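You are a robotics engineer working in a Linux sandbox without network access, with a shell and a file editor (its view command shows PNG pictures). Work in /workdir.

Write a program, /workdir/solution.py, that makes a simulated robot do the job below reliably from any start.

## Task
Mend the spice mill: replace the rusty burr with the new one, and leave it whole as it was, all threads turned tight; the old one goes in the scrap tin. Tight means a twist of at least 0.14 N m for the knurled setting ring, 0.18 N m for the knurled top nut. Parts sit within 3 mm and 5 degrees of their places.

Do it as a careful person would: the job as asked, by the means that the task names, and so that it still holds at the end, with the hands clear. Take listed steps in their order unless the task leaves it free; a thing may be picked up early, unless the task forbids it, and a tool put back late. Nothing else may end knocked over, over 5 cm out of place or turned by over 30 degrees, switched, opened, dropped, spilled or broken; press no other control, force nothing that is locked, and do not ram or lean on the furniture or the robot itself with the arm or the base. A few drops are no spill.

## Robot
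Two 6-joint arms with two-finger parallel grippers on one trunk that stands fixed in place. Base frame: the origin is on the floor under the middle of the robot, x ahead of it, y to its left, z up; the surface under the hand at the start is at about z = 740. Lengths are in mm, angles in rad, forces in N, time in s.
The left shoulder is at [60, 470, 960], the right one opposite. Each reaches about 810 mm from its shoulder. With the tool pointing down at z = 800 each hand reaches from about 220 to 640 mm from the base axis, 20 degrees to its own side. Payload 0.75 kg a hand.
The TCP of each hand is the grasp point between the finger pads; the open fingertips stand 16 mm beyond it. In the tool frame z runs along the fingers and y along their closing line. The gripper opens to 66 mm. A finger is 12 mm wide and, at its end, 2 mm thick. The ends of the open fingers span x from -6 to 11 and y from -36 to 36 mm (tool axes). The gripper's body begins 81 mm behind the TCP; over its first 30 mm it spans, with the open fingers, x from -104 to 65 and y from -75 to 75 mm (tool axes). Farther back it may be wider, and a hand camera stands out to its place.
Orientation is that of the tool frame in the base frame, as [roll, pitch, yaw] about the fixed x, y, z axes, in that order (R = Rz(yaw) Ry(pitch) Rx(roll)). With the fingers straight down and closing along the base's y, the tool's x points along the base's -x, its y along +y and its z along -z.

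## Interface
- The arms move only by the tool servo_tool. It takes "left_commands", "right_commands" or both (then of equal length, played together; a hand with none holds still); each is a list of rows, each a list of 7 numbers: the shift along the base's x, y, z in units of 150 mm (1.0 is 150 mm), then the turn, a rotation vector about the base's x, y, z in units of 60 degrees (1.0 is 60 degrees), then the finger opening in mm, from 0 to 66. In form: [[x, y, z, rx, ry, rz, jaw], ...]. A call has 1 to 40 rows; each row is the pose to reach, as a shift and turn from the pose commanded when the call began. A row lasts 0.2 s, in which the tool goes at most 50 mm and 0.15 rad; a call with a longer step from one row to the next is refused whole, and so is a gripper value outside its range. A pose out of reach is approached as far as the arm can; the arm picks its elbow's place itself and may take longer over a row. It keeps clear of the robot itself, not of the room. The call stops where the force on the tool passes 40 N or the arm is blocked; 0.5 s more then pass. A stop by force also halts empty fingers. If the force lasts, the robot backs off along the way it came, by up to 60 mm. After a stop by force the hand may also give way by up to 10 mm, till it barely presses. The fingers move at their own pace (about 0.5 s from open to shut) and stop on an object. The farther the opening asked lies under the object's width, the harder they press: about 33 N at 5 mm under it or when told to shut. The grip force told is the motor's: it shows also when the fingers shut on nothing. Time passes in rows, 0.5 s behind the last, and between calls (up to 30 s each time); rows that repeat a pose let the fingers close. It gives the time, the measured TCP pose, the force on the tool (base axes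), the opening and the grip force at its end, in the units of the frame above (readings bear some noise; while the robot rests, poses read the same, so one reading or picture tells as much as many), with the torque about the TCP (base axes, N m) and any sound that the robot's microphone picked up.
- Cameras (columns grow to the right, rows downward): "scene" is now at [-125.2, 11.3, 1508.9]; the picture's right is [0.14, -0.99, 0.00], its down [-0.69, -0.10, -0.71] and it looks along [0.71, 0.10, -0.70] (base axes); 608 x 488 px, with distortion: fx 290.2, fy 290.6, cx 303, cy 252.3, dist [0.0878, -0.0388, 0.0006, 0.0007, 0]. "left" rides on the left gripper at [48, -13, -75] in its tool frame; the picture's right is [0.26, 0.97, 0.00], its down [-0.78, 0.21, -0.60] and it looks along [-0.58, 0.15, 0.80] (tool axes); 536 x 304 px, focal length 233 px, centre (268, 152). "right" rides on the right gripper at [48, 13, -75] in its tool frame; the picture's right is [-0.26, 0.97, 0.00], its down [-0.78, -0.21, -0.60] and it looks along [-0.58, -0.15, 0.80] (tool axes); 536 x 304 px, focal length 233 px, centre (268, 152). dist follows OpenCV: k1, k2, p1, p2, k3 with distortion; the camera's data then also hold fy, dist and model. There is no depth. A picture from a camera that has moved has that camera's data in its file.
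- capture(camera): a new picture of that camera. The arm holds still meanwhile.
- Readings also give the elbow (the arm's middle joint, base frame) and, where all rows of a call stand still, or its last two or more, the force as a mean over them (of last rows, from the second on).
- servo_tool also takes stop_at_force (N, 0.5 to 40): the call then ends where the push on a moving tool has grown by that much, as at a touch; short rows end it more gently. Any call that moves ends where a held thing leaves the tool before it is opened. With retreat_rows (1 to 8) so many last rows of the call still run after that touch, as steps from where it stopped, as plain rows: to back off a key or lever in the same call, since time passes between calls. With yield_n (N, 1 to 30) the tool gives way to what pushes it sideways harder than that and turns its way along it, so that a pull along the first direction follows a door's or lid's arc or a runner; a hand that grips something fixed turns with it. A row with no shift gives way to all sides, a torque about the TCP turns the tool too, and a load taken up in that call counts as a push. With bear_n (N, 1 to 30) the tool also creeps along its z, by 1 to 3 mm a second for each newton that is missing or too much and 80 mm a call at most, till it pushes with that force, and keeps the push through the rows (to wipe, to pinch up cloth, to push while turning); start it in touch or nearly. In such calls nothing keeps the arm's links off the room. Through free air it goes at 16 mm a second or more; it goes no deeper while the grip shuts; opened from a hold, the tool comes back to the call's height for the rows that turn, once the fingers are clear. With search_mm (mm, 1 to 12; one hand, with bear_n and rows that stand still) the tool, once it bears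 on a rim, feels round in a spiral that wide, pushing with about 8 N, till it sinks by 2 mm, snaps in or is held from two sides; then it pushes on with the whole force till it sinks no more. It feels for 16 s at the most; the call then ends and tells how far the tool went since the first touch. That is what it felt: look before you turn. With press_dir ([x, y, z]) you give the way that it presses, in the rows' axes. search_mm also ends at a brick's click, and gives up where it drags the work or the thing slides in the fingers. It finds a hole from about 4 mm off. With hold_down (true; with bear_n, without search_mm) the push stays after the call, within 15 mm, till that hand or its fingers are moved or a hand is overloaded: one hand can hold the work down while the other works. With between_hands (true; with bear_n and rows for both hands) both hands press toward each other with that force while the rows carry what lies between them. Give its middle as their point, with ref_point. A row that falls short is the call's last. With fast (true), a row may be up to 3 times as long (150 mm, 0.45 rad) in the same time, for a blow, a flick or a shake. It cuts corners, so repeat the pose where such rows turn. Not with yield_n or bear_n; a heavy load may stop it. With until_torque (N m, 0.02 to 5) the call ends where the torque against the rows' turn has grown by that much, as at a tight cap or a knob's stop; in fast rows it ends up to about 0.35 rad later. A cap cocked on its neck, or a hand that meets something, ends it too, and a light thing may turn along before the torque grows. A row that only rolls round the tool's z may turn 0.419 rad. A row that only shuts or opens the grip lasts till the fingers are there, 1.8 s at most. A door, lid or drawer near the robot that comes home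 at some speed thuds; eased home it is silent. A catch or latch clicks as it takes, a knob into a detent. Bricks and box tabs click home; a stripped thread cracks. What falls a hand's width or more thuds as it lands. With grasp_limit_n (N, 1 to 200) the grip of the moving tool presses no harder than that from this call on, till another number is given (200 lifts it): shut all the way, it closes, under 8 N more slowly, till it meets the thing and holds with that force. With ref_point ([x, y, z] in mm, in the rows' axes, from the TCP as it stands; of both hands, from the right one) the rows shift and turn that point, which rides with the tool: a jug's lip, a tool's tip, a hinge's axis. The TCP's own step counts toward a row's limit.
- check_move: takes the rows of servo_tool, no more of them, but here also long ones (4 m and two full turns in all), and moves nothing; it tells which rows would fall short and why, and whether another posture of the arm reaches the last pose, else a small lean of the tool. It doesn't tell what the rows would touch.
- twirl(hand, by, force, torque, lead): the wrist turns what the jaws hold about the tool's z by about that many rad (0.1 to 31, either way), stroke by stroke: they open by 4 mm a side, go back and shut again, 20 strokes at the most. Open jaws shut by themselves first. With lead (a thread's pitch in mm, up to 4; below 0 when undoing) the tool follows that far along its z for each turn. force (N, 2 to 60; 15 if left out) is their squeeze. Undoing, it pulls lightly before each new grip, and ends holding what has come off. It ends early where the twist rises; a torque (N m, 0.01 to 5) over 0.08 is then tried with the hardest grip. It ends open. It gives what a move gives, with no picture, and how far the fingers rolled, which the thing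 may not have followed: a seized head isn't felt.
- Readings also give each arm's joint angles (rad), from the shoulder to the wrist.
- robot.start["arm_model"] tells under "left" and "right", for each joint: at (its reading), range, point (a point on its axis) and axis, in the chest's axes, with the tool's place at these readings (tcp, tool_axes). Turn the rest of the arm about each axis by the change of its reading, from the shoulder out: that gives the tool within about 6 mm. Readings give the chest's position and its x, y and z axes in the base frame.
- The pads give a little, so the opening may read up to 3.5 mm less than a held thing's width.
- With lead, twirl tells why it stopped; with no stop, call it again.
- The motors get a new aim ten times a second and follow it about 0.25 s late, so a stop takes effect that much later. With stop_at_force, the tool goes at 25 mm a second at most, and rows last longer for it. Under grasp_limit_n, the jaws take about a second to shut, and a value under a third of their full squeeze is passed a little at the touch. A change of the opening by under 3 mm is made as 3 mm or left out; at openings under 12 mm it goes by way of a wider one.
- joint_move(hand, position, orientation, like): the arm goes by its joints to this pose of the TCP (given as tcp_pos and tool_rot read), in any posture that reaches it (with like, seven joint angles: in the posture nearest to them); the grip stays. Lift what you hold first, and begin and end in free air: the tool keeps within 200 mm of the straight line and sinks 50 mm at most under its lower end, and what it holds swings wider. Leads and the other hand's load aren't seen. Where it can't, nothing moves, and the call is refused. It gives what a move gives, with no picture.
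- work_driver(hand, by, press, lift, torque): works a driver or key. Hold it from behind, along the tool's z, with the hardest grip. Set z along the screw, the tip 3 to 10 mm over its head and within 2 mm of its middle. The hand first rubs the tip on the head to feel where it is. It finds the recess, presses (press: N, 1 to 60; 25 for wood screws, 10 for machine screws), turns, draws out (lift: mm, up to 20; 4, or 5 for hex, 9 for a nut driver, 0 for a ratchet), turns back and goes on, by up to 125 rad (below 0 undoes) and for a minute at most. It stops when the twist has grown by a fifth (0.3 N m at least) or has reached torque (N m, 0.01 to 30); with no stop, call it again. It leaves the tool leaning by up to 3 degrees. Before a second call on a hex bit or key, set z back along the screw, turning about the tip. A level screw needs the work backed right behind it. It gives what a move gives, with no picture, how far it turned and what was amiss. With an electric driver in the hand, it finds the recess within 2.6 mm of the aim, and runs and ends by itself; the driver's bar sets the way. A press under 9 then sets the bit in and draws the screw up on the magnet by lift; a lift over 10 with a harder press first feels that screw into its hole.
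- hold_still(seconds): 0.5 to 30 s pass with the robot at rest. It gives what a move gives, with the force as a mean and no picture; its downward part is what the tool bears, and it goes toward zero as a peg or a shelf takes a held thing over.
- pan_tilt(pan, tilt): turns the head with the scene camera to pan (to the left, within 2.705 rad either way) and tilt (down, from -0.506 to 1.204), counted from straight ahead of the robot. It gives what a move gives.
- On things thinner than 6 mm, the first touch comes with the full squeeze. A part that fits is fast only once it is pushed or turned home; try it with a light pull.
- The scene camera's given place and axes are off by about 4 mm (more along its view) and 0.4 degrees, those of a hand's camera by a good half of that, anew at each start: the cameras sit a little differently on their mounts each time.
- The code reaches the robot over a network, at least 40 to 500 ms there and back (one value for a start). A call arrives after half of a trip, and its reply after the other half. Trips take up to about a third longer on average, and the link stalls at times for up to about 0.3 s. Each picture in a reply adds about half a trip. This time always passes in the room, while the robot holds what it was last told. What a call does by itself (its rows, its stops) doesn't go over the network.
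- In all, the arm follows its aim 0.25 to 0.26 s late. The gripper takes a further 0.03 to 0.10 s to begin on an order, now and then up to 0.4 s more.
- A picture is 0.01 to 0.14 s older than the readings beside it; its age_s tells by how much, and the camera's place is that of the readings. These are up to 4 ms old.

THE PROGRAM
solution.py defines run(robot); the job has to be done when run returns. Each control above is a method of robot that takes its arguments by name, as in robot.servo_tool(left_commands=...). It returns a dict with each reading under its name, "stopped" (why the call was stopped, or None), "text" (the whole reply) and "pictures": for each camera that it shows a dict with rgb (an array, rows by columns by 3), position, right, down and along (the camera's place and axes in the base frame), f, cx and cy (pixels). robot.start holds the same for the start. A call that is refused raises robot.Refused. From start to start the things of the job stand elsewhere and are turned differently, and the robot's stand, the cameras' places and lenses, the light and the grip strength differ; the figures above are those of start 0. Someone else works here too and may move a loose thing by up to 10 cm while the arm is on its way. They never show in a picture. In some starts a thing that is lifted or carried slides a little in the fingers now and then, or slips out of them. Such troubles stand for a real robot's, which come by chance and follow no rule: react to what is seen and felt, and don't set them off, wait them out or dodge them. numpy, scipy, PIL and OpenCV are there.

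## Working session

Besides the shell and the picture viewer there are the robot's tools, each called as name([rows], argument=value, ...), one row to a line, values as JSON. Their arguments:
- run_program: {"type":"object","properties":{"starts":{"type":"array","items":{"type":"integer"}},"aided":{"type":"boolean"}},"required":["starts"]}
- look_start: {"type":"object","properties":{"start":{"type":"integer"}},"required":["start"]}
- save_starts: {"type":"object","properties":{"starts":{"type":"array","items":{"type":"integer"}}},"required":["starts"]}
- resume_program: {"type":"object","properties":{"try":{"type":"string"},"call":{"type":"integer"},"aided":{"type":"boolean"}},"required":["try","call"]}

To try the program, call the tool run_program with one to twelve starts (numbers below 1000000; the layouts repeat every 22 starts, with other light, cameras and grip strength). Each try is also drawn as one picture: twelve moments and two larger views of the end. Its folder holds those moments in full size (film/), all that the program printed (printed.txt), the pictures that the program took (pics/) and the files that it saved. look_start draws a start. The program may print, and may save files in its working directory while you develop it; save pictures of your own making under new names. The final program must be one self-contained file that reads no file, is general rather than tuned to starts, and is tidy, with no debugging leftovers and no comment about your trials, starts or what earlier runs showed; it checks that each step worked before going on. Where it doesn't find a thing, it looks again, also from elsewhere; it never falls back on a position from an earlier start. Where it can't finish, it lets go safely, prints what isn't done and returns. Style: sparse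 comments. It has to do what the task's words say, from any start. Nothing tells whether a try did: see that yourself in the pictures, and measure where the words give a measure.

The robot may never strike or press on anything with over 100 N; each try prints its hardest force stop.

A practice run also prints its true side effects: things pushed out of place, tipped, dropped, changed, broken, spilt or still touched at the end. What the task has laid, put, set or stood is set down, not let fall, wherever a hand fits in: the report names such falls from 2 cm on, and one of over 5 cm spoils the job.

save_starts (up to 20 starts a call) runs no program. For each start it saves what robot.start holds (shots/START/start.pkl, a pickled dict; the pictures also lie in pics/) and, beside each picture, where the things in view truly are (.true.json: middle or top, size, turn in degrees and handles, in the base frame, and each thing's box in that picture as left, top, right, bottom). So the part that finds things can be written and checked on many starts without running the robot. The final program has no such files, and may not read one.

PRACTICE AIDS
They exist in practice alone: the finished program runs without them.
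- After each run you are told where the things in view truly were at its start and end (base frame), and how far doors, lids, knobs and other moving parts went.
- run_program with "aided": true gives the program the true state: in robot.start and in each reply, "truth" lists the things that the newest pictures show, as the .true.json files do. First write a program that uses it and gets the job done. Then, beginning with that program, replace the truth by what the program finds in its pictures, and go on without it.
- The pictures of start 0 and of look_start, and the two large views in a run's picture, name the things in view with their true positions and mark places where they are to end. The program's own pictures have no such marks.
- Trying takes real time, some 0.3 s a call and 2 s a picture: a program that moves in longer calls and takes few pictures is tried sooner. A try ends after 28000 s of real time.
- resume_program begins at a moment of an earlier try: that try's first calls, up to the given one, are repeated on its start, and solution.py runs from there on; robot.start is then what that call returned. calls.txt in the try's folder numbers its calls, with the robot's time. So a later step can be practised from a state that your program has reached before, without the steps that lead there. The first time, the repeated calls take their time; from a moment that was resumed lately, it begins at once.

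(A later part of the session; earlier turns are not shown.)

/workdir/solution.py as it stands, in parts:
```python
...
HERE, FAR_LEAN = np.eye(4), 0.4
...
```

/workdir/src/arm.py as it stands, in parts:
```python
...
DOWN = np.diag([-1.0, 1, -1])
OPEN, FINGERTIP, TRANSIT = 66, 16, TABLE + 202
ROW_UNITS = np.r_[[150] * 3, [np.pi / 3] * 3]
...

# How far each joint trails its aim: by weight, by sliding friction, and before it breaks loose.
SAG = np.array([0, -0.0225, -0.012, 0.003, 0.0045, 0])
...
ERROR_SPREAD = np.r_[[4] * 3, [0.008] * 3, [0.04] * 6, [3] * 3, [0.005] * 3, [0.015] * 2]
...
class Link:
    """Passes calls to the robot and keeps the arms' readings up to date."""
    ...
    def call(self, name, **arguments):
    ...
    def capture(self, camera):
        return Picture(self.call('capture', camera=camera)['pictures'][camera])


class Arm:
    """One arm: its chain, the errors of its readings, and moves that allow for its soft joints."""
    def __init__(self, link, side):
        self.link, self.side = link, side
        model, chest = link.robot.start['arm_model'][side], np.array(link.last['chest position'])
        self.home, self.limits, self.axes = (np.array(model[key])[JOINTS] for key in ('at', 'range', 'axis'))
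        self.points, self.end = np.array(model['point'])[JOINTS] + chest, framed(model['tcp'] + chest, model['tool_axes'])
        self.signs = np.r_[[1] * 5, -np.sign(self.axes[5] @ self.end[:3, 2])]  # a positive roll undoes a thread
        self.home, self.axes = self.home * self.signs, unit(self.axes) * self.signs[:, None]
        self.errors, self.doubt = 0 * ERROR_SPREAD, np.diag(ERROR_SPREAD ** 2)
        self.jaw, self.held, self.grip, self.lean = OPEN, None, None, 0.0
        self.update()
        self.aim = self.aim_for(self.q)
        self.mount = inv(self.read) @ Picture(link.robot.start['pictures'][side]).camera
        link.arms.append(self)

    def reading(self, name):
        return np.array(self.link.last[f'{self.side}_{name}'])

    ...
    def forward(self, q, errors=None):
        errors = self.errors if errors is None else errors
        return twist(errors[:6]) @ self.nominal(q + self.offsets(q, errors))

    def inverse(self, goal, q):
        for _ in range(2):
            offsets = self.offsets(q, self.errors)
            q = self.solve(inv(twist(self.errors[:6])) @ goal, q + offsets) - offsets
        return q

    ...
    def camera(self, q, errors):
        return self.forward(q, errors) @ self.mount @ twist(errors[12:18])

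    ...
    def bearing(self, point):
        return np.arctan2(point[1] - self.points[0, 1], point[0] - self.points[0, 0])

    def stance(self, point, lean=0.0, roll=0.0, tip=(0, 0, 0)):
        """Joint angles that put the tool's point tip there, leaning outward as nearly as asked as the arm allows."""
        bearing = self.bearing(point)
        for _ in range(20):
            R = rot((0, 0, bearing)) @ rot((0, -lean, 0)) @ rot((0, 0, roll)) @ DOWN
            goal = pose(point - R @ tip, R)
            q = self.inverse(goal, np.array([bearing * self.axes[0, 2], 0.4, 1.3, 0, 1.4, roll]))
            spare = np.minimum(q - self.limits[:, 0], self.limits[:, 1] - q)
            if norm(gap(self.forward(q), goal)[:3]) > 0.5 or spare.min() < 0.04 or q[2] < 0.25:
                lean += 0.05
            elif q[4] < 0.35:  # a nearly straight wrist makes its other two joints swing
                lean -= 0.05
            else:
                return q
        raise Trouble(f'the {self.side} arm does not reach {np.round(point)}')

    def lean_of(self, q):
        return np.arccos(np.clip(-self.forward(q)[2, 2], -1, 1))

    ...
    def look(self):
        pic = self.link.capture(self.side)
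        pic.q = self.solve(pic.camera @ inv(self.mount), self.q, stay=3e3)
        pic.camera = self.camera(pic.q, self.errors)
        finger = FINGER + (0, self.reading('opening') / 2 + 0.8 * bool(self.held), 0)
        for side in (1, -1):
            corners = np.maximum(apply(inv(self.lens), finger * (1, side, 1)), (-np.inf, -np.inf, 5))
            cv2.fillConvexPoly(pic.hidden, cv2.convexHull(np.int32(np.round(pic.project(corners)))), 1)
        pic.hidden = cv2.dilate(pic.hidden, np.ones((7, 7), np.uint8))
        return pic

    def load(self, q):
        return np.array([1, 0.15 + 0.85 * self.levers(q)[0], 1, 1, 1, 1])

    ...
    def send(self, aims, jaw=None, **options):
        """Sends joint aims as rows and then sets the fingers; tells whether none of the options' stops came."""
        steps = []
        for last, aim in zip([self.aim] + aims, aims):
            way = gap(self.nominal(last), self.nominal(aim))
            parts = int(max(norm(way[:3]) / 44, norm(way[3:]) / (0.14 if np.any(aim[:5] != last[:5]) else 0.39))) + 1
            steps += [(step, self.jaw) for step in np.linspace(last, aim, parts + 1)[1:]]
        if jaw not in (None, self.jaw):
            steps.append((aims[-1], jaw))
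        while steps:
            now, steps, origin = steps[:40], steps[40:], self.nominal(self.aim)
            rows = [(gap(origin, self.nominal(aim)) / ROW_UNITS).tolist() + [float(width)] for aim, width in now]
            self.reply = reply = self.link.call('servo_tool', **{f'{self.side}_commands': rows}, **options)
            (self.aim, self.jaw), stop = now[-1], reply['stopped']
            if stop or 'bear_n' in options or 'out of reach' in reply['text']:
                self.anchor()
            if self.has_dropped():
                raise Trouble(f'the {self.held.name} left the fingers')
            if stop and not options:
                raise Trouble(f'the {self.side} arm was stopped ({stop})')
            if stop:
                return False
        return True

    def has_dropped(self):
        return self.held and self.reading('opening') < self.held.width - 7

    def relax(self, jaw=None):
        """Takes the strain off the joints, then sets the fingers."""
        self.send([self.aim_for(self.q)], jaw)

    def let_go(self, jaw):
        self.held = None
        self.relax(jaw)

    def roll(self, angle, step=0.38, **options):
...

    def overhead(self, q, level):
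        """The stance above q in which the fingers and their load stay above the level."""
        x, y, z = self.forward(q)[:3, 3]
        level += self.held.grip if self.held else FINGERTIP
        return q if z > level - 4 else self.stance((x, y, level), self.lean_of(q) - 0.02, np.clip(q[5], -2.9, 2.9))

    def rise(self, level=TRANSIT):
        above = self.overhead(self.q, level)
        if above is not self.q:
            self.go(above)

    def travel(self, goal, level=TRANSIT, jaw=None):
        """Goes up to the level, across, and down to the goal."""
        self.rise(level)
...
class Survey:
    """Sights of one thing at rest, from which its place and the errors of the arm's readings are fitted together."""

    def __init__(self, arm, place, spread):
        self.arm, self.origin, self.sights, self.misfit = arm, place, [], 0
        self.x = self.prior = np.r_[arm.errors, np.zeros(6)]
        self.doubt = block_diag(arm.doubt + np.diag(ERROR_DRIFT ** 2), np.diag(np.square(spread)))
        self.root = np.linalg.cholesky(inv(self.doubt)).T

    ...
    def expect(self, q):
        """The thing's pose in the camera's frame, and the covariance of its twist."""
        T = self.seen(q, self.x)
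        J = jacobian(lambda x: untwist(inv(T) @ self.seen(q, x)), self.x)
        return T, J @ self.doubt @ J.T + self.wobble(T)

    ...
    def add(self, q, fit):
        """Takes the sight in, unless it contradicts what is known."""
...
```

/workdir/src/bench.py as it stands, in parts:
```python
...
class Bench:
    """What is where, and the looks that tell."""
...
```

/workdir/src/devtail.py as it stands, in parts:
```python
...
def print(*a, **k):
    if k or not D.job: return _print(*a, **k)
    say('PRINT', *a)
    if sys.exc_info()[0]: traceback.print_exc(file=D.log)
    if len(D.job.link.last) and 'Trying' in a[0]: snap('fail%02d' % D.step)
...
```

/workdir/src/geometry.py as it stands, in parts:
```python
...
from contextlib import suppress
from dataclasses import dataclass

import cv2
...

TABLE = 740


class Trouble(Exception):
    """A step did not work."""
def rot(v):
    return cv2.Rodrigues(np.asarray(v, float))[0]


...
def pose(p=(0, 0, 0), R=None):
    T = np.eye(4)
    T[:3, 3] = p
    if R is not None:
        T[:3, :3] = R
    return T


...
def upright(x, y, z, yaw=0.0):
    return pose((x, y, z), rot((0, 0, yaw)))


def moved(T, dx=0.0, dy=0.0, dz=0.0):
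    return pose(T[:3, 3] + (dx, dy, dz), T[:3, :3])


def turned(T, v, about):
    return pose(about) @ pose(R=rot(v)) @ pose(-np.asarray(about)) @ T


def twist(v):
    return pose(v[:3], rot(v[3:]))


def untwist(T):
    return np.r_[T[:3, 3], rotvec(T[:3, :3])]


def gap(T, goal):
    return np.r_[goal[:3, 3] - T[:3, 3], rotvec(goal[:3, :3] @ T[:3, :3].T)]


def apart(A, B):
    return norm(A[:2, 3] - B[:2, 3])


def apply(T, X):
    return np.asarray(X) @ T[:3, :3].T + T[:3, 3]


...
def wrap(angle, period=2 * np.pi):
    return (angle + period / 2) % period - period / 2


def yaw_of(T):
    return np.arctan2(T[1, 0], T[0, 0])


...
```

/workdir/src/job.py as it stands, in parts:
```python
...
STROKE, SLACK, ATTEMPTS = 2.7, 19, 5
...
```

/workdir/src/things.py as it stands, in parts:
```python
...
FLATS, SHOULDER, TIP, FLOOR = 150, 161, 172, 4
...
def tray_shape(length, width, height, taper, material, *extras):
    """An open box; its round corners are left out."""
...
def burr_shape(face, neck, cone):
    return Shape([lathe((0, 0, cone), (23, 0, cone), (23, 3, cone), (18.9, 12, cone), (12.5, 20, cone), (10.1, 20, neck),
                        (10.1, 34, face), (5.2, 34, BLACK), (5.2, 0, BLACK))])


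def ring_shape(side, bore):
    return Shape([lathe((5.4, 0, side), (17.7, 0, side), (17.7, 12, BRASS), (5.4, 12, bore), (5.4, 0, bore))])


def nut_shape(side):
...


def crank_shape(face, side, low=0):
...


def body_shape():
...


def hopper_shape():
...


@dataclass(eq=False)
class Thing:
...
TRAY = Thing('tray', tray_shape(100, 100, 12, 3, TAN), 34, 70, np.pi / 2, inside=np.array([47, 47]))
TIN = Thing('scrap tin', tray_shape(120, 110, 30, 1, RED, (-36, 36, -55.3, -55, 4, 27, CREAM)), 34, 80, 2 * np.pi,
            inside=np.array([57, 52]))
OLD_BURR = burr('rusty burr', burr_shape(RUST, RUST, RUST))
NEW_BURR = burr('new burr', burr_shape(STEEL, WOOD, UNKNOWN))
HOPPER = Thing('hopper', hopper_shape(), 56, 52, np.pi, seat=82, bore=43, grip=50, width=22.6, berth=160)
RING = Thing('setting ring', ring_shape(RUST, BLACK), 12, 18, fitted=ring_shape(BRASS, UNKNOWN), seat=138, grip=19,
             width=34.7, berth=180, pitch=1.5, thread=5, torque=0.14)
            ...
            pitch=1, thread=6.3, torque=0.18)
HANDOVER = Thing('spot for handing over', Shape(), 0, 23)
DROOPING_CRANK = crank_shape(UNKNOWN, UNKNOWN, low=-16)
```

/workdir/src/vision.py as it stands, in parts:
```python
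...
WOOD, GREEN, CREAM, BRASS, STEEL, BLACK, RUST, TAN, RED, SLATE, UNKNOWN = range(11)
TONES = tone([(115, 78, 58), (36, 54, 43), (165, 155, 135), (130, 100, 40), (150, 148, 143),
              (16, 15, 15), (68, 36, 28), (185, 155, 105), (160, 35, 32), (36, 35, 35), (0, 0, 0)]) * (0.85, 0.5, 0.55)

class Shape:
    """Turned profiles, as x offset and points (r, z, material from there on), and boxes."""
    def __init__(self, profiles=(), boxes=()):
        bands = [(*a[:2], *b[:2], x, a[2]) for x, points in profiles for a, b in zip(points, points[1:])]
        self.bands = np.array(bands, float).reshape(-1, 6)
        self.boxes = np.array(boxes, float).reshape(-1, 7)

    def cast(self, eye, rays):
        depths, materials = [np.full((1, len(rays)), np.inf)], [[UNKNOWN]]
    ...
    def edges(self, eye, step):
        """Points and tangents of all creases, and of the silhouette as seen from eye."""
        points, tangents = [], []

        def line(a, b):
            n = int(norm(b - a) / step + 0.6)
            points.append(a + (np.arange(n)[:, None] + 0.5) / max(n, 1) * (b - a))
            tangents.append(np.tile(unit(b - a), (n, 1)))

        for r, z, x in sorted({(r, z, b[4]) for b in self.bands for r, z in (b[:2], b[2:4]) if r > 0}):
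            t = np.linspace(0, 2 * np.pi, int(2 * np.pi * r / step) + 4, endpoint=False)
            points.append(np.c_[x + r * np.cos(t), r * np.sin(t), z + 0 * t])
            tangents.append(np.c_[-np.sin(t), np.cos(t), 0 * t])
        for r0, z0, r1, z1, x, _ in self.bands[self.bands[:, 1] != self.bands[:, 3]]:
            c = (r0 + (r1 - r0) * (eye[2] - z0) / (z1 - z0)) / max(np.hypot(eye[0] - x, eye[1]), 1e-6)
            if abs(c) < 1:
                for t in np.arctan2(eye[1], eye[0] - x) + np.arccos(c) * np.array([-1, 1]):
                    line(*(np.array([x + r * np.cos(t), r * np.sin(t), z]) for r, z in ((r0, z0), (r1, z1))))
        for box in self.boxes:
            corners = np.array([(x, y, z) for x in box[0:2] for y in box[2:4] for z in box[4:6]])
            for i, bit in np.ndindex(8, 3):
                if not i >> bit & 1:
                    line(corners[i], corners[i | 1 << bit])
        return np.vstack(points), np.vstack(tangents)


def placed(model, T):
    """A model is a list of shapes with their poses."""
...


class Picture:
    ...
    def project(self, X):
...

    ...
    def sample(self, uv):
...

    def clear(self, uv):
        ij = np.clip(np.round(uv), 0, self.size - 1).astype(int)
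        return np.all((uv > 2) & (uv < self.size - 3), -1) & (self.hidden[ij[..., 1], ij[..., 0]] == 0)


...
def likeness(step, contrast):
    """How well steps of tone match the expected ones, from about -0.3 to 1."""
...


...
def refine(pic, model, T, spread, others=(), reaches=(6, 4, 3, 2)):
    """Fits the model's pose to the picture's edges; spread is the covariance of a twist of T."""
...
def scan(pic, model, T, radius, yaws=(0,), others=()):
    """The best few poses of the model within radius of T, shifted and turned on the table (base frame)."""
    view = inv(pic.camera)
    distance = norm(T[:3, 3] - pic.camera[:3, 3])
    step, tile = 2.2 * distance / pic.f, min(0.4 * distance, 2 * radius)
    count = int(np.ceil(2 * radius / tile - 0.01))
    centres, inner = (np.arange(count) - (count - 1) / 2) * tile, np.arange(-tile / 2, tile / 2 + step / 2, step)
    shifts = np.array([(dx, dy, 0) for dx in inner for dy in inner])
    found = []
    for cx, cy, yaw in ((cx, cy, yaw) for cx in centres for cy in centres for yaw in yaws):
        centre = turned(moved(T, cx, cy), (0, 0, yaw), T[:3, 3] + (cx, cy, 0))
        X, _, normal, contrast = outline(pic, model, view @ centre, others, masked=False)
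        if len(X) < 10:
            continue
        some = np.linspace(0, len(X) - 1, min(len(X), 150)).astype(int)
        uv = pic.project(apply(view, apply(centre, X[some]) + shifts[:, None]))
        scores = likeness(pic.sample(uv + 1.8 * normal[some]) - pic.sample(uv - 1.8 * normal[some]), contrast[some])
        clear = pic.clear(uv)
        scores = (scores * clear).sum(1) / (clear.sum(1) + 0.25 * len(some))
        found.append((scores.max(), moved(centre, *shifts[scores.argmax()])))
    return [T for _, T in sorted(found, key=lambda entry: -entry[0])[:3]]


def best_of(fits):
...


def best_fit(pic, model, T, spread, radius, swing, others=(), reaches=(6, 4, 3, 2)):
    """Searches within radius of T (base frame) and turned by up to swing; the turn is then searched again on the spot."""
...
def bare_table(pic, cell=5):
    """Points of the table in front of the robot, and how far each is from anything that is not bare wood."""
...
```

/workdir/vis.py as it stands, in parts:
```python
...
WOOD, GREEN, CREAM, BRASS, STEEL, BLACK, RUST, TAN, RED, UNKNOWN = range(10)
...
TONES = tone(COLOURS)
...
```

```bash
cd /workdir/src; cat > _z1.py <<'E'
from vf import *
from bench import *
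class R:
    class Refused(Exception): pass
R.start=pickle.load(open('/workdir/shots/0/start.pkl','rb')); b=Bench(R); a=b.left
t0=time.time(); n=0
for z in (752,960):
  for r in range(280,720,40):
    row=[]
    for lean in np.arange(-0.9,1.0,0.15):
        p=np.array([60+r*np.cos(-.5),470+r*np.sin(-.5),z]); g=pose(p,rot((0,0,-.5))@rot((0,-lean,0))@DOWN)
        q=a.inverse(g,np.array([-.5*a.axes[0,2],.4,1.3,0,1.4,0])); n+=1
        sp=np.minimum(q-a.limits[:,0],a.limits[:,1]-q).min()
        row.append('  .  ' if norm(gap(a.forward(q),g)[:3])>.5 or sp<.04 or q[2]<.25 else '%5.2f'%q[4])
    print(z,r,' '.join(row))
print((time.time()-t0)/n)
# TAN
want=(TONES[WOOD]+(.8,-.25,.06))/(0.85,.5,.55)
M=np.array([[.3, 2.5, 0], [.5, -2.5, 1.5], [.2, 0, -1.5]]); print(np.exp(want@inv(M))-20)
E
python _z1.py
```

```text
752 280  1.53  1.36  1.19  1.01  0.83  0.64  0.43  0.21 -0.03 -0.29 -0.60 -0.93 -1.29
752 320  1.64  1.47  1.29  1.11  0.92  0.72  0.52  0.30  0.06 -0.19 -0.47 -0.78 -1.10
752 360  1.78  1.59  1.40  1.21  1.01  0.81  0.60  0.38  0.15 -0.10 -0.37 -0.65 -0.94
752 400  1.94  1.73  1.53  1.32  1.12  0.91  0.69  0.47  0.23 -0.01 -0.27 -0.54 -0.81
752 440   .     .    1.67  1.45  1.23  1.01  0.79  0.56  0.32  0.08 -0.17 -0.43 -0.69
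752 480   .     .     .    1.61  1.36  1.12  0.89  0.66  0.42  0.18 -0.07 -0.33 -0.58
752 520   .     .     .     .    1.54  1.27  1.01  0.77  0.52  0.28  0.03 -0.22 -0.47
752 560   .     .     .     .     .    1.47  1.16  0.89  0.63  0.38  0.13 -0.12 -0.37
752 600   .     .     .     .     .     .     .    1.06  0.77  0.50  0.24 -0.01 -0.25
752 640   .     .     .     .     .     .     .     .    0.95  0.65  0.38  0.12 -0.13
752 680   .     .     .     .     .     .     .     .     .     .    0.54  0.26  0.00
960 280  2.02  1.89  1.77  1.64  1.50  1.36  1.21  1.06  0.90  0.73  0.55  0.36  0.15
960 320  2.10  1.97  1.83  1.68  1.53  1.38  1.22  1.05  0.88  0.70  0.50  0.30  0.07
960 360   .    2.05  1.90  1.75  1.58  1.42  1.24  1.07  0.88  0.69  0.48  0.27  0.03
960 400   .     .    2.00  1.83  1.65  1.47  1.29  1.10  0.90  0.70  0.49  0.26  0.02
960 440   .     .    2.15  1.94  1.74  1.54  1.34  1.14  0.94  0.72  0.50  0.27  0.03
960 480   .     .     .    2.14  1.87  1.64  1.42  1.20  0.99  0.76  0.54  0.30  0.06
960 520   .     .     .     .     .    1.80  1.53  1.29  1.05  0.82  0.59  0.35  0.10
960 560   .     .     .     .     .     .    1.72  1.41  1.15  0.90  0.65  0.41  0.16
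960 600   .     .     .     .     .     .     .    1.67  1.28  1.00  0.74  0.48  0.23
960 640   .     .     .     .     .     .     .     .     .    1.15  0.85  0.57  0.31
960 680   .     .     .     .     .     .     .     .     .     .    1.03  0.70  0.42
0.004118923540715571
[285.21 250.61 180.28]
```

```bash
cd /workdir/src; python - <<'E'
import re
def sub(f, a, b, n=1):
    t=open(f).read(); assert t.count(a)>=1, (f,a); open(f,'w').write(t.replace(a,b) if n==0 else t.replace(a,b,n))
# geometry
sub('geometry.py','from dataclasses import dataclass\n','from dataclasses import dataclass, replace\nfrom itertools import islice, product\n')
sub('geometry.py','TABLE = 740\n','TABLE, HERE = 740, np.eye(4)\n')
# vision
sub('vision.py','(185, 155, 105)','(255, 225, 160)')
sub('vision.py','''    def clear(self, uv):''','''    def hide(self, X):
        """Masks what lies within the hull of these points (camera's frame)."""
        uv = self.project(np.maximum(X, (-np.inf, -np.inf, 5)))
        hull = cv2.fillConvexPoly(0 * self.hidden, cv2.convexHull(np.int32(np.round(uv))), 1)
        self.hidden |= cv2.dilate(hull, np.ones((7, 7), np.uint8))

    def clear(self, uv):''')
sub('vision.py','''    for cx, cy, yaw in ((cx, cy, yaw) for cx in centres for cy in centres for yaw in yaws):''','''    for cx, cy, yaw in product(centres, centres, yaws):''')
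# arm
sub('arm.py','''# How far each joint trails''','''# Boxes round the fingers, their links and the hand's body, as lower and upper corners in the tool's frame.
HAND = np.array([[(-6, -30, -33), (14, 30, 16)], [(-30, -85, -81), (25, 85, -33)], [(-104, -75, -260), (65, 75, -81)]])

# How far each joint trails''')
sub('arm.py','''        self.errors, self.doubt = 0 * ERROR_SPREAD, np.diag(ERROR_SPREAD ** 2)
        self.jaw, self.held, self.grip, self.lean = OPEN, None, None, 0.0
''','''        self.jaw, self.held, self.grip, self.width, self.lean = OPEN, None, None, 0.0, 0.0
        self.forget()
''')
sub('arm.py','''    def reading(self, name):''','''    def forget(self):
        self.errors, self.doubt = 0 * ERROR_SPREAD, np.diag(ERROR_SPREAD ** 2)

    def reading(self, name):''')
t=open('arm.py').read()
a=t.index('    def stance(self'); b=t.index('    def lean_of')
t=t[:a]+'''    def distance(self, points):
        return norm((points - self.points[0])[..., :2], axis=-1)

    def roll_of(self, T):
        return wrap(yaw_of(T @ pose(R=DOWN)) - self.bearing(T[:3, 3]))

    def reach(self, goal):
        """Joint angles for the tool's pose, or None. A nearly straight wrist would make its other two joints swing."""
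        q = self.inverse(goal, np.array([self.bearing(goal[:3, 3]) * self.axes[0, 2], 0.4, 1.3, 0, 1.4, self.roll_of(goal)]))
        spare = np.minimum(q - self.limits[:, 0], self.limits[:, 1] - q).min()
        if norm(gap(self.forward(q), goal)[:3]) < 0.5 and spare > 0.04 and q[2] > 0.25 and q[4] > 0.35:
            return q

    def stance(self, point, lean=0.0, roll=0.0, tip=(0, 0, 0)):
        """Joint angles that put the tool's point tip there, leaning outward as nearly as asked as the arm allows."""
        for change in sorted(np.arange(20, -12, -1) * 0.05, key=abs):
            R = rot((0, 0, self.bearing(point))) @ rot((0, -lean - change, 0)) @ rot((0, 0, np.clip(roll, -2.9, 2.9))) @ DOWN
            q = self.reach(pose(point - R @ tip, R))
            if q is not None:
                return q
        raise Trouble(f'the {self.side} arm does not reach {np.round(point)}')

'''+t[b:]
open('arm.py','w').write(t)
sub('arm.py','''            corners = np.maximum(apply(inv(self.lens), finger * (1, side, 1)), (-np.inf, -np.inf, 5))
            cv2.fillConvexPoly(pic.hidden, cv2.convexHull(np.int32(np.round(pic.project(corners)))), 1)
        pic.hidden = cv2.dilate(pic.hidden, np.ones((7, 7), np.uint8))
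''','''            pic.hide(apply(inv(self.lens), finger * (1, side, 1)))
''')
sub('arm.py','''            parts = int(max(norm(way[:3]) / 44, norm(way[3:]) / (0.14 if np.any(aim[:5] != last[:5]) else 0.39))) + 1
''','''            bend = abs(aim - last)[:5].max()
            parts = int(max(norm(way[:3]) / 44, norm(way[3:]) / (0.14 if bend else 0.39), bend / 0.2)) + 1
''')
sub('arm.py','''< self.held.width - 7
''','''< self.width - 7
''')
sub('arm.py','''    def let_go(self, jaw):
        self.held = None
        self.relax(jaw)
''','''    def hold(self, thing, place):
        self.held, self.grip, self.width = thing, inv(self.tool) @ place, self.reading('opening')

    def let_go(self):
        self.held = None
        self.relax(min(OPEN, self.reading('opening') + SLACK))
''')
sub('arm.py','OPEN, FINGERTIP, TRANSIT = 66, 16, TABLE + 202','OPEN, SLACK, FINGERTIP, TRANSIT = 66, 19, 16, TABLE + 202')
t=open('arm.py').read()
a=t.index('    def overhead(self'); b=t.index('    def rise')
t=t[:a]+'''    def overhead(self, q, level):
        """The stance above q, as like it as can be, in which the fingers and their load stay above the level."""
        T = self.forward(q)
        rise = level + (self.held.grip if self.held else FINGERTIP) - T[2, 3]
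        if rise < 4:
            return q
        T = moved(T, dz=rise)
        plain = self.stance(T[:3, 3], 0, self.roll_of(T))
        turn = gap(T, self.forward(plain))[3:]
        stances = (self.reach(turned(T, share * turn, T[:3, 3])) for share in np.arange(0, 1, 0.1))
        return next((above for above in stances if above is not None), plain)

'''+t[b:]
open('arm.py','w').write(t)
E
cat > /tmp/things_tail.py <<'E'
@dataclass(eq=False)
class Thing:
    name: str
    shape: Shape
    height: float
    radius: float
    period: float = 0       # the turn after which it looks the same; 0 if it is round
    middle: float = 0       # x of its middle, from its axis
    inside: np.ndarray = 0  # half the length and width of its floor
    fitted: Shape = None    # its looks on the mill, where bright metal mirrors other things
    seat: float = 0         # height of its foot on the mill
    bore: float = 0         # height of its bore's mouth above its foot
    grip: float = 0         # height of the TCP above its foot
    width: float = 0        # between the fingers
    berth: float = 0        # room that the hand needs between it and the rest of the mill
    lean: float = 0
    pitch: float = 0
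    thread: float = 0
    torque: float = 0
    waist: tuple = None     # where a leaning hand can pinch it
    tipped: float = 0       # how far it lies from upright, about its y
    at: np.ndarray = None   # the pose of its shape when it lies so
    family: list = None     # the same part in each way that it can lie, upright first


def lying(part, tipped, height, shape=None, spin=0.0):
    """Adds a way in which the part can lie, with its waist at this height."""
    at = pose((0, 0, height), rot((0, tipped, 0)) @ rot((0, 0, spin))) @ pose(-np.array(part.waist))
    period = 0 if tipped == np.pi else 2 * np.pi
    part.family.append(replace(part, shape=shape or part.shape, period=period, middle=0, waist=(0, 0, height), at=at,
                               tipped=tipped, grip=45, height=2 * min(part.radius, 20)))


def burr(name, shape):
    return Thing(name, shape, 34, 23, seat=70, grip=39, width=19.5, berth=150, lean=0.2, waist=(0, 0, 28))


MILL = Thing('mill', body_shape(), 179.5, 66, 2 * np.pi)
TRAY = Thing('tray', tray_shape(100, 100, 12, 3, TAN), 34, 70, np.pi / 2, inside=np.array([47, 47]))
TIN = Thing('scrap tin', tray_shape(120, 110, 30, 1, RED, (-36, 36, -55.3, -55, 4, 27, CREAM)), 34, 80, 2 * np.pi,
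            inside=np.array([57, 52]))
OLD_BURR = burr('rusty burr', burr_shape(RUST, RUST, RUST))
NEW_BURR = burr('new burr', burr_shape(STEEL, WOOD, UNKNOWN))
HOPPER = Thing('hopper', hopper_shape(), 56, 52, np.pi, seat=82, bore=43, grip=50, width=22.6, berth=160, waist=(0, 0, 46))
RING = Thing('setting ring', ring_shape(RUST, BLACK), 12, 18, fitted=ring_shape(BRASS, UNKNOWN), seat=138, grip=19,
             width=34.7, berth=180, pitch=1.5, thread=5, torque=0.14, waist=(0, 0, 7))
CRANK = Thing('crank', crank_shape(SLATE, BLACK), 34, 52, 2 * np.pi, middle=-40, seat=150, grip=18.5, width=22, berth=180,
              waist=(-80, 0, 22))
NUT = Thing('top nut', nut_shape(RUST), 18.5, 13, fitted=nut_shape(STEEL), seat=161, grip=18.5, width=24.6, berth=210,
            pitch=1, thread=6.3, torque=0.18, waist=(0, 0, 7))
HANDOVER = Thing('spot for handing over', Shape(), 0, 23)
DROOPING_CRANK = crank_shape(UNKNOWN, UNKNOWN, low=-16)
ON_TOP = HOPPER, RING, CRANK, NUT

for each in MILL, TRAY, TIN, HANDOVER, OLD_BURR, NEW_BURR, *ON_TOP:
    each.family, each.at = [each], HERE
for each in OLD_BURR, NEW_BURR:
    lying(each, 1.967, 11.6)
for each in -1, 1:
    lying(CRANK, np.pi / 2, 12, spin=each * np.pi / 2)
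lying(RING, np.pi / 2, 17.7)
lying(NUT, np.pi / 2, 13)
lying(NUT, np.pi, 11.5)
E
python - <<'E'
t=open('/workdir/src/things.py').read()
open('/workdir/src/things.py','w').write(t[:t.index('@dataclass(eq=False)')]+open('/tmp/things_tail.py').read())
E
cat > /workdir/src/bench.py <<'E'
from arm import *

FAR_LEAN = 0.4

# Views as lean, roll and the TCP's distance above the thing.
CLOSE_VIEWS = (0.1, -1.1, 55), (0.1, 1.1, 55)
ROUND_VIEWS = ((0.3, 0, 170), (0.25, 0, 70), (0.1, -1.4, 60), (0.1, -2.8, 60), (0.65, -1.0, 90), (0.65, 0.9, 90),
               (0.1, 2.4, 60), (0.1, 1.1, 55))


class Bench:
    """What is where, and the looks that tell."""

    def __init__(self, robot):
        self.link = Link(robot)
        self.left, self.right = Arm(self.link, 'left'), Arm(self.link, 'right')
        self.places, self.lettering = {}, None
        self.mounted = {part: upright(0, 0, part.seat) for part in (OLD_BURR, *ON_TOP)}

    # What is known

    @property
    def clamped(self):
        return NUT in self.mounted and self.mounted[NUT][2, 3] < NUT.seat + 0.5

    def looks(self, part):
        return DROOPING_CRANK if part is CRANK and not self.clamped else part.fitted or part.shape

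    def model(self, thing, without=None):
        model = [(thing.shape, thing.at)]
        if thing is MILL:
            model += [(self.looks(part), T) for part, T in self.mounted.items() if part is not without]
        if thing is TRAY and NEW_BURR in self.unseen:
            model.append((NEW_BURR.shape, upright(0, 0, FLOOR)))
        return model

    @property
    def unseen(self):
        return [NEW_BURR] * (not any(thing in self.places for thing in NEW_BURR.family))

    def as_it_lies(self, part):
        return next(thing for thing in part.family if thing in self.places)

    def lies_in(self, T, box, margin=0):
        return box in self.places and np.all(abs(apply(inv(self.places[box]), T[:3, 3])[:2]) < box.inside - margin)

    def note(self, thing, T):
        """Records that the thing rests under T, on the table or in the tray or the tin."""
        boxed = thing.width and (self.lies_in(T, TRAY) or self.lies_in(T, TIN))
        for other in thing.family:
            self.places.pop(other, None)
        self.places[thing] = upright(T[0, 3], T[1, 3], TABLE + FLOOR * bool(boxed), yaw_of(T))

    def around(self, thing=None):
        """The other things that stand on the table."""
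        away = [thing, *self.mounted, *(arm.held for arm in self.link.arms)]
        return [other for other in self.places if not any(member in away for member in other.family)]

    def others(self, pic, thing, arm=None):
        """The rest of what is known to be near the camera's view, in its frame."""
        view = inv(pic.camera)
        others = [entry for other in self.around(thing) for entry in placed(self.model(other), view @ self.places[other])]
        if arm and arm.held not in (None, thing):
            others += placed(self.model(arm.held), inv(arm.lens) @ arm.grip)
        return others

    def cloud(self, thing):
        return np.vstack([apply(T, shape.corners) for shape, T in placed(self.model(thing), self.places[thing])])

    def has_room(self, tools, thing=None, margin=12):
        """Whether the hand keeps off the table and all but this thing, in each of the tool's poses."""
        points = np.vstack([self.cloud(other) for other in self.around(thing)])
        corners = [corner for box in HAND[1:] for corner in product(*box.T)]
        for tool in tools:
            X = apply(inv(tool), points)[:, None]
            gaps = norm(np.maximum(np.maximum(HAND[:, 0] - X, X - HAND[:, 1]), 0), axis=2).min(0)
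            if np.any(gaps < (0.5, margin, margin)) or apply(tool, corners)[:, 2].min() < TABLE + 11:
                return False
        return True

    # Getting about

    def rest(self, *arms):
        for arm in arms:
            goal = arm.stance(arm.points[0] * (1, 1, 0) + (280, 70, TABLE + 310))
            if norm(gap(arm.tool, arm.forward(goal))[:3]) > 30:
                arm.travel(goal)

    def use(self, arm):
        self.rest(*(other for other in self.link.arms if other is not arm))
        return arm

    def approach(self, arm, goal, thing, jaw):
        """Goes to a stance at the thing: just over its top if the way is short and free, else high up."""
        way = [arm.forward(q) for q in np.linspace(arm.q, goal, 12)]
        low = apart(way[0], way[-1]) < 130 and thing not in (MILL, *self.mounted) and self.has_room(way, thing)
        arm.travel(goal, TABLE + thing.height + 25 if low else TRANSIT, jaw)

    def view(self, arm, thing, place, lean, roll, distance):
        for far in distance + np.arange(0, 200, 20):
            goal = arm.stance(place[:3, 3] + (0, 0, thing.height), lean, roll, (12 - 0.48 * far, 0, far))
            if self.has_room([arm.forward(goal)], thing, 20):
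                break
        self.approach(arm, goal, thing, None if arm.held else OPEN)
        return arm.look()

    # Finding things

    def spot(self, pic, thing, T, radius, spread, reaches=(6, 4, 3, 2)):
        """The best fit of the thing near T, leaving out what the other things cover."""
        for other in self.around(thing):
            if other is not HANDOVER and not (thing.width and other in (TRAY, TIN)):
                pic.hide(apply(inv(pic.camera), self.cloud(other)))
        return best_fit(pic, self.model(thing), T, np.diag(spread) ** 2, radius, thing.period / 2,
                        self.others(pic, thing), reaches)

    def scene_search(self, thing):
        """Looks for the thing all over the table with the head's camera."""
        self.rest(self.left, self.right)
        found = [(0.45, None)]
        for pan, tilt in (0.05, 0.85), (-0.25, 0.8), (0.35, 0.8):
            self.link.call('pan_tilt', pan=pan, tilt=tilt)
            pic = self.link.capture('scene')
            fit = self.spot(pic, thing, upright(540, 60, TABLE), 400, (8, 8, .1, .001, .001, .3), (3, 2, 2))
            if fit:
                found.append((fit.likeness, pic.camera @ fit.pose))
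                if fit.likeness > 0.6:
                    break
        _, T = max(found, key=lambda entry: entry[0])
        if T is None:
            raise Trouble(f'the {thing.name} is not to be seen')
        self.note(thing, T)

    def recognise(self, arm, thing, place):
        """Looks closely at the place; records how the part lies there, if it does."""
        pics = [self.view(arm, thing, place, *view) for view in CLOSE_VIEWS]
        found = []
        for member in thing.family:
            fits = [self.spot(pic, member, place, 30, (4, 4, 2, .02, .02, .2)) for pic in pics]
            if all(fits):
                found.append((np.mean([fit.likeness for fit in fits]), member, pics[1].camera @ fits[1].pose))
        score, member, T = max(found, key=lambda entry: entry[0], default=(0, None, None))
        if score > 0.4:
            self.note(member, T)
        return score > 0.4

    def hand_search(self, arm, thing):
        """Looks round the thing's last known place with the hand's camera, and then farther off."""
        last = self.places[thing]
        tries = [(last, roll) for roll in np.array([0, 1, -1]) * (2.1 if last[0, 3] < 590 else 0.9)]
        tries += [(moved(last, 210 * np.cos(turn), 210 * np.sin(turn)), 0) for turn in np.arange(6) * np.pi / 3]
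        for place, roll in tries[:9 if thing.width else 3]:
            if place[0, 3] < 250 or arm.distance(place[:3, 3]) > 760:
                continue
            pic = self.view(arm, thing, place, 0.2, roll, 230 - thing.height / 2)
            fit = best_of(self.spot(pic, member, place, 150, (5, 5, 3, .02, .02, .2)) for member in thing.family)
            if fit and fit.likeness > 0.45:
                if len(thing.family) == 1:
                    return self.note(thing, pic.camera @ fit.pose)
                T = pic.camera @ fit.pose
                if self.recognise(arm, thing, upright(*T[:2, 3], TABLE)):
                    return
        self.scene_search(thing)

    # Measuring

    def sight(self, survey, thing, pic):
        T, spread = survey.expect(pic.q)
        radius, swing = 3 * np.sqrt(np.diag(spread)[[0, 5]]) + (2, 0)
        fit = best_fit(pic, self.model(thing), pic.camera @ T, 4 * spread, radius, min(swing, thing.period / 2),
                       self.others(pic, thing, survey.arm))
        return bool(fit and fit.likeness > 0.4 and survey.add(pic.q, fit))

    def glance(self, arm, thing, pic, drift=3.0, swing=0.03):
        """Corrects the thing's place from one picture; tells whether it was seen."""
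        survey = Survey(arm, self.places[thing], drift, swing)
        seen = self.sight(survey, thing, pic)
        self.note(thing, survey.place)
        return seen

    def locate(self, arm, thing, views, drift=6.0, swing=0.03):
        """Measures the thing's place from the views, searching for it if need be, and returns the pictures."""
        known = arm.errors, arm.doubt
        for searches_left in 2, 1, 0:
            survey = Survey(arm, self.places[thing], drift, swing)
            pics, spare = [], (len(views) - 2) // 3
            for view in views:
                pic = self.view(arm, thing, survey.place, *view)
                pics += [pic] * self.sight(survey, thing, pic)
                spare -= pic not in pics
                if spare < 0 and pic not in pics:
                    break
            else:
                self.note(thing, survey.place)
                for pic in pics:
                    pic.camera = arm.camera(pic.q, arm.errors)
                return pics
            arm.errors, arm.doubt = known
            if searches_left:
                self.hand_search(arm, thing)
                drift, swing = 10, 0.3
            if thing not in self.places:
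                break
        raise Trouble(f'the {thing.name} could not be measured')

    def measure(self, part, pics, heights, spread, yaws=(0,)):
        """The likeliest pose of a part on the spindle in the mill's frame, and its likeness."""
        results = []
        for height, yaw in product(heights, yaws):
            start, fits = upright(0, 0, height, yaw), []
            for pic in pics:
                mill = inv(pic.camera) @ self.places[MILL]
                fit = refine(pic, [(part.fitted or part.shape, HERE)], mill @ start, np.diag(spread) ** 2,
                             placed(self.model(MILL, without=part), mill))
                if fit:
                    fits.append(np.r_[fit.likeness, untwist(inv(mill @ start) @ fit.pose)])
            if fits:
                mean = np.mean(fits, 0)
                results.append((mean[0], start @ twist(mean[1:])))
        return max(results, key=lambda result: result[0], default=(0, HERE))

    def read_lettering(self):
        """Sees how the body is turned, by comparing the lettering round its waist with the first sight of it."""
        arm, mill = self.left, self.places[MILL]
        front = apply(mill, (0, -110, 140))
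        arm.travel(arm.stance(front, 0.1, wrap(yaw_of(mill) + np.pi / 2 - arm.bearing(front))), jaw=OPEN)
        pic = arm.look()
        fit = refine(pic, self.model(MILL), inv(pic.camera) @ mill, np.diag([3, 3, 2, 0.01, 0.01, 1e-4]) ** 2)
        if not fit:
            raise Trouble('the front of the mill is not to be seen')
        step, slack = 0.005, 140
        turn, z = np.meshgrid(np.arange(-1.6, 1.6, step), np.arange(35, 58))
        strip = pic.sample(pic.project(apply(fit.pose, np.dstack([37 * np.sin(turn), -37 * np.cos(turn), z]))))[..., 0]
        strip = strip - cv2.blur(strip, (61, 1))
        if self.lettering is None:
            self.lettering = strip[3:-3, slack:-slack]
        _, match, _, (column, _) = cv2.minMaxLoc(cv2.matchTemplate(strip, self.lettering, cv2.TM_CCOEFF_NORMED))
        if match > 0.5:
            turn = upright(0, 0, 0, (column - slack) * step)
            self.places[MILL] = mill @ turn
            self.mounted = {part: inv(turn) @ T for part, T in self.mounted.items()}

    def inspect(self):
        """Measures where the mill is, and how its body, its hopper and its crank are turned."""
        pics = self.locate(self.use(self.left), MILL, CLOSE_VIEWS, drift=3)
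        for part, swing in [(HOPPER, 1.56)] * (HOPPER in self.mounted) + [(CRANK, 0.48)] * self.clamped:
            _, T = self.measure(part, pics, [part.seat], (0.3, 0.3, 0.5, 0.005, 0.005, 0.08), np.arange(-swing, swing, 0.12))
            self.mounted[part] = upright(0, 0, part.seat, yaw_of(T))
        self.read_lettering()
        return pics

    def check_grip(self, arm, pic):
        """Sees how the held part sits in the fingers; tells whether that is nearly as it was gripped."""
        part, before, axes = arm.held, arm.grip, block_diag(arm.grip[:3, :3], arm.grip[:3, :3])
        sway = 0.1 if part is CRANK else 0.02
        spread = axes.T @ np.diag([1, 0.3, 0.7, 0.01, sway, 0.1 * bool(part.period) + 0.001]) ** 2 @ axes
        shape = part.fitted if part.fitted and apart(arm.tool, self.places[MILL]) < 40 else part.shape
        starts = [moved(before, dx, 0, dz) for dx, dz in ((0, 0), (-3, 0), (3, 0), (0, 4), (0, 8))]
        starts += [turned(before, before[:3, :3] @ (0, -droop, 0), (0, 0, 10)) for droop in (0.25, 0.5) if part is CRANK]
        best = 0.3, before
        for start in starts:
            fit = refine(pic, [(shape, HERE)], inv(arm.lens) @ start, spread, self.others(pic, part, arm), (4, 3, 2))
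            if fit:
                score = fit.likeness - 0.03 * norm(gap(before, arm.lens @ fit.pose) * (1, 1, 1, 5, 5, 0))
                best = max(best, (score, arm.lens @ fit.pose), key=lambda entry: entry[0])
        arm.grip = best[1]
        return norm(gap(before, arm.grip)[:3]) < 7 and norm(gap(before, arm.grip)[3:5]) < 0.2

    def free_spots(self, part, arms, yaw=0.0, room_wanted=65):
        """Places on the bare table that the arms reach, near the mill first; yaw counts from the first arm's bearing."""
        middles, room = bare_table(self.link.capture('scene'))
        yaws = yaw + arms[0].bearing(middles.T)
        feet = middles - part.middle * np.c_[np.cos(yaws), np.sin(yaws), 0 * yaws]
        for other in self.around(part):
            room = np.minimum(room, norm(middles - apply(self.places[other], (other.middle, 0, 0)), axis=1) - other.radius)
        to_mill = norm(feet - self.places[MILL][:3, 3], axis=1)
        cost = to_mill + 3 * np.maximum(part.radius + room_wanted - room, 0) + 10 * np.maximum(part.berth - to_mill, 0)
        for arm in arms:
            farthest = 545 + 290 * (FAR_LEAN if arm is self.right else part.lean)
            cost += 10 * abs(arm.distance(feet) - np.clip(arm.distance(feet), 320, farthest))
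        cost[(room < part.radius + 25) | (middles[:, 0] < 275 + part.radius)] = np.inf
        while cost.min() < 900:
            best = cost.argmin()
            yield upright(*feet[best], yaws[best])
            cost[norm(feet - feet[best], axis=1) < 30] = np.inf
        raise Trouble(f'there is no room for the {part.name}')
E
python - <<'E'
def sub(f, a, b, n=1):
    t=open(f).read(); assert t.count(a)>=1, (f,a); open(f,'w').write(t.replace(a,b) if n==0 else t.replace(a,b,n))
sub('/workdir/src/arm.py','''    def __init__(self, arm, place, spread):''','''    def __init__(self, arm, place, drift, swing):''')
sub('/workdir/src/arm.py','np.diag(np.square(spread)))','np.diag([drift, drift, 0.3, 0.001, 0.001, swing]) ** 2)')
sub('/workdir/src/vision.py','''        self.boxes = np.array(boxes, float).reshape(-1, 7)
''','''        self.boxes = np.array(boxes, float).reshape(-1, 7)
        self.corners = self.edges((0, 0, 1e4), 6)[0]
''')
sub('/workdir/src/vision.py','''        points, tangents = [], []

        def line''','''        points, tangents = [np.zeros((0, 3))], [np.zeros((0, 3))]

        def line''')
E
```

```text
(no output)
```

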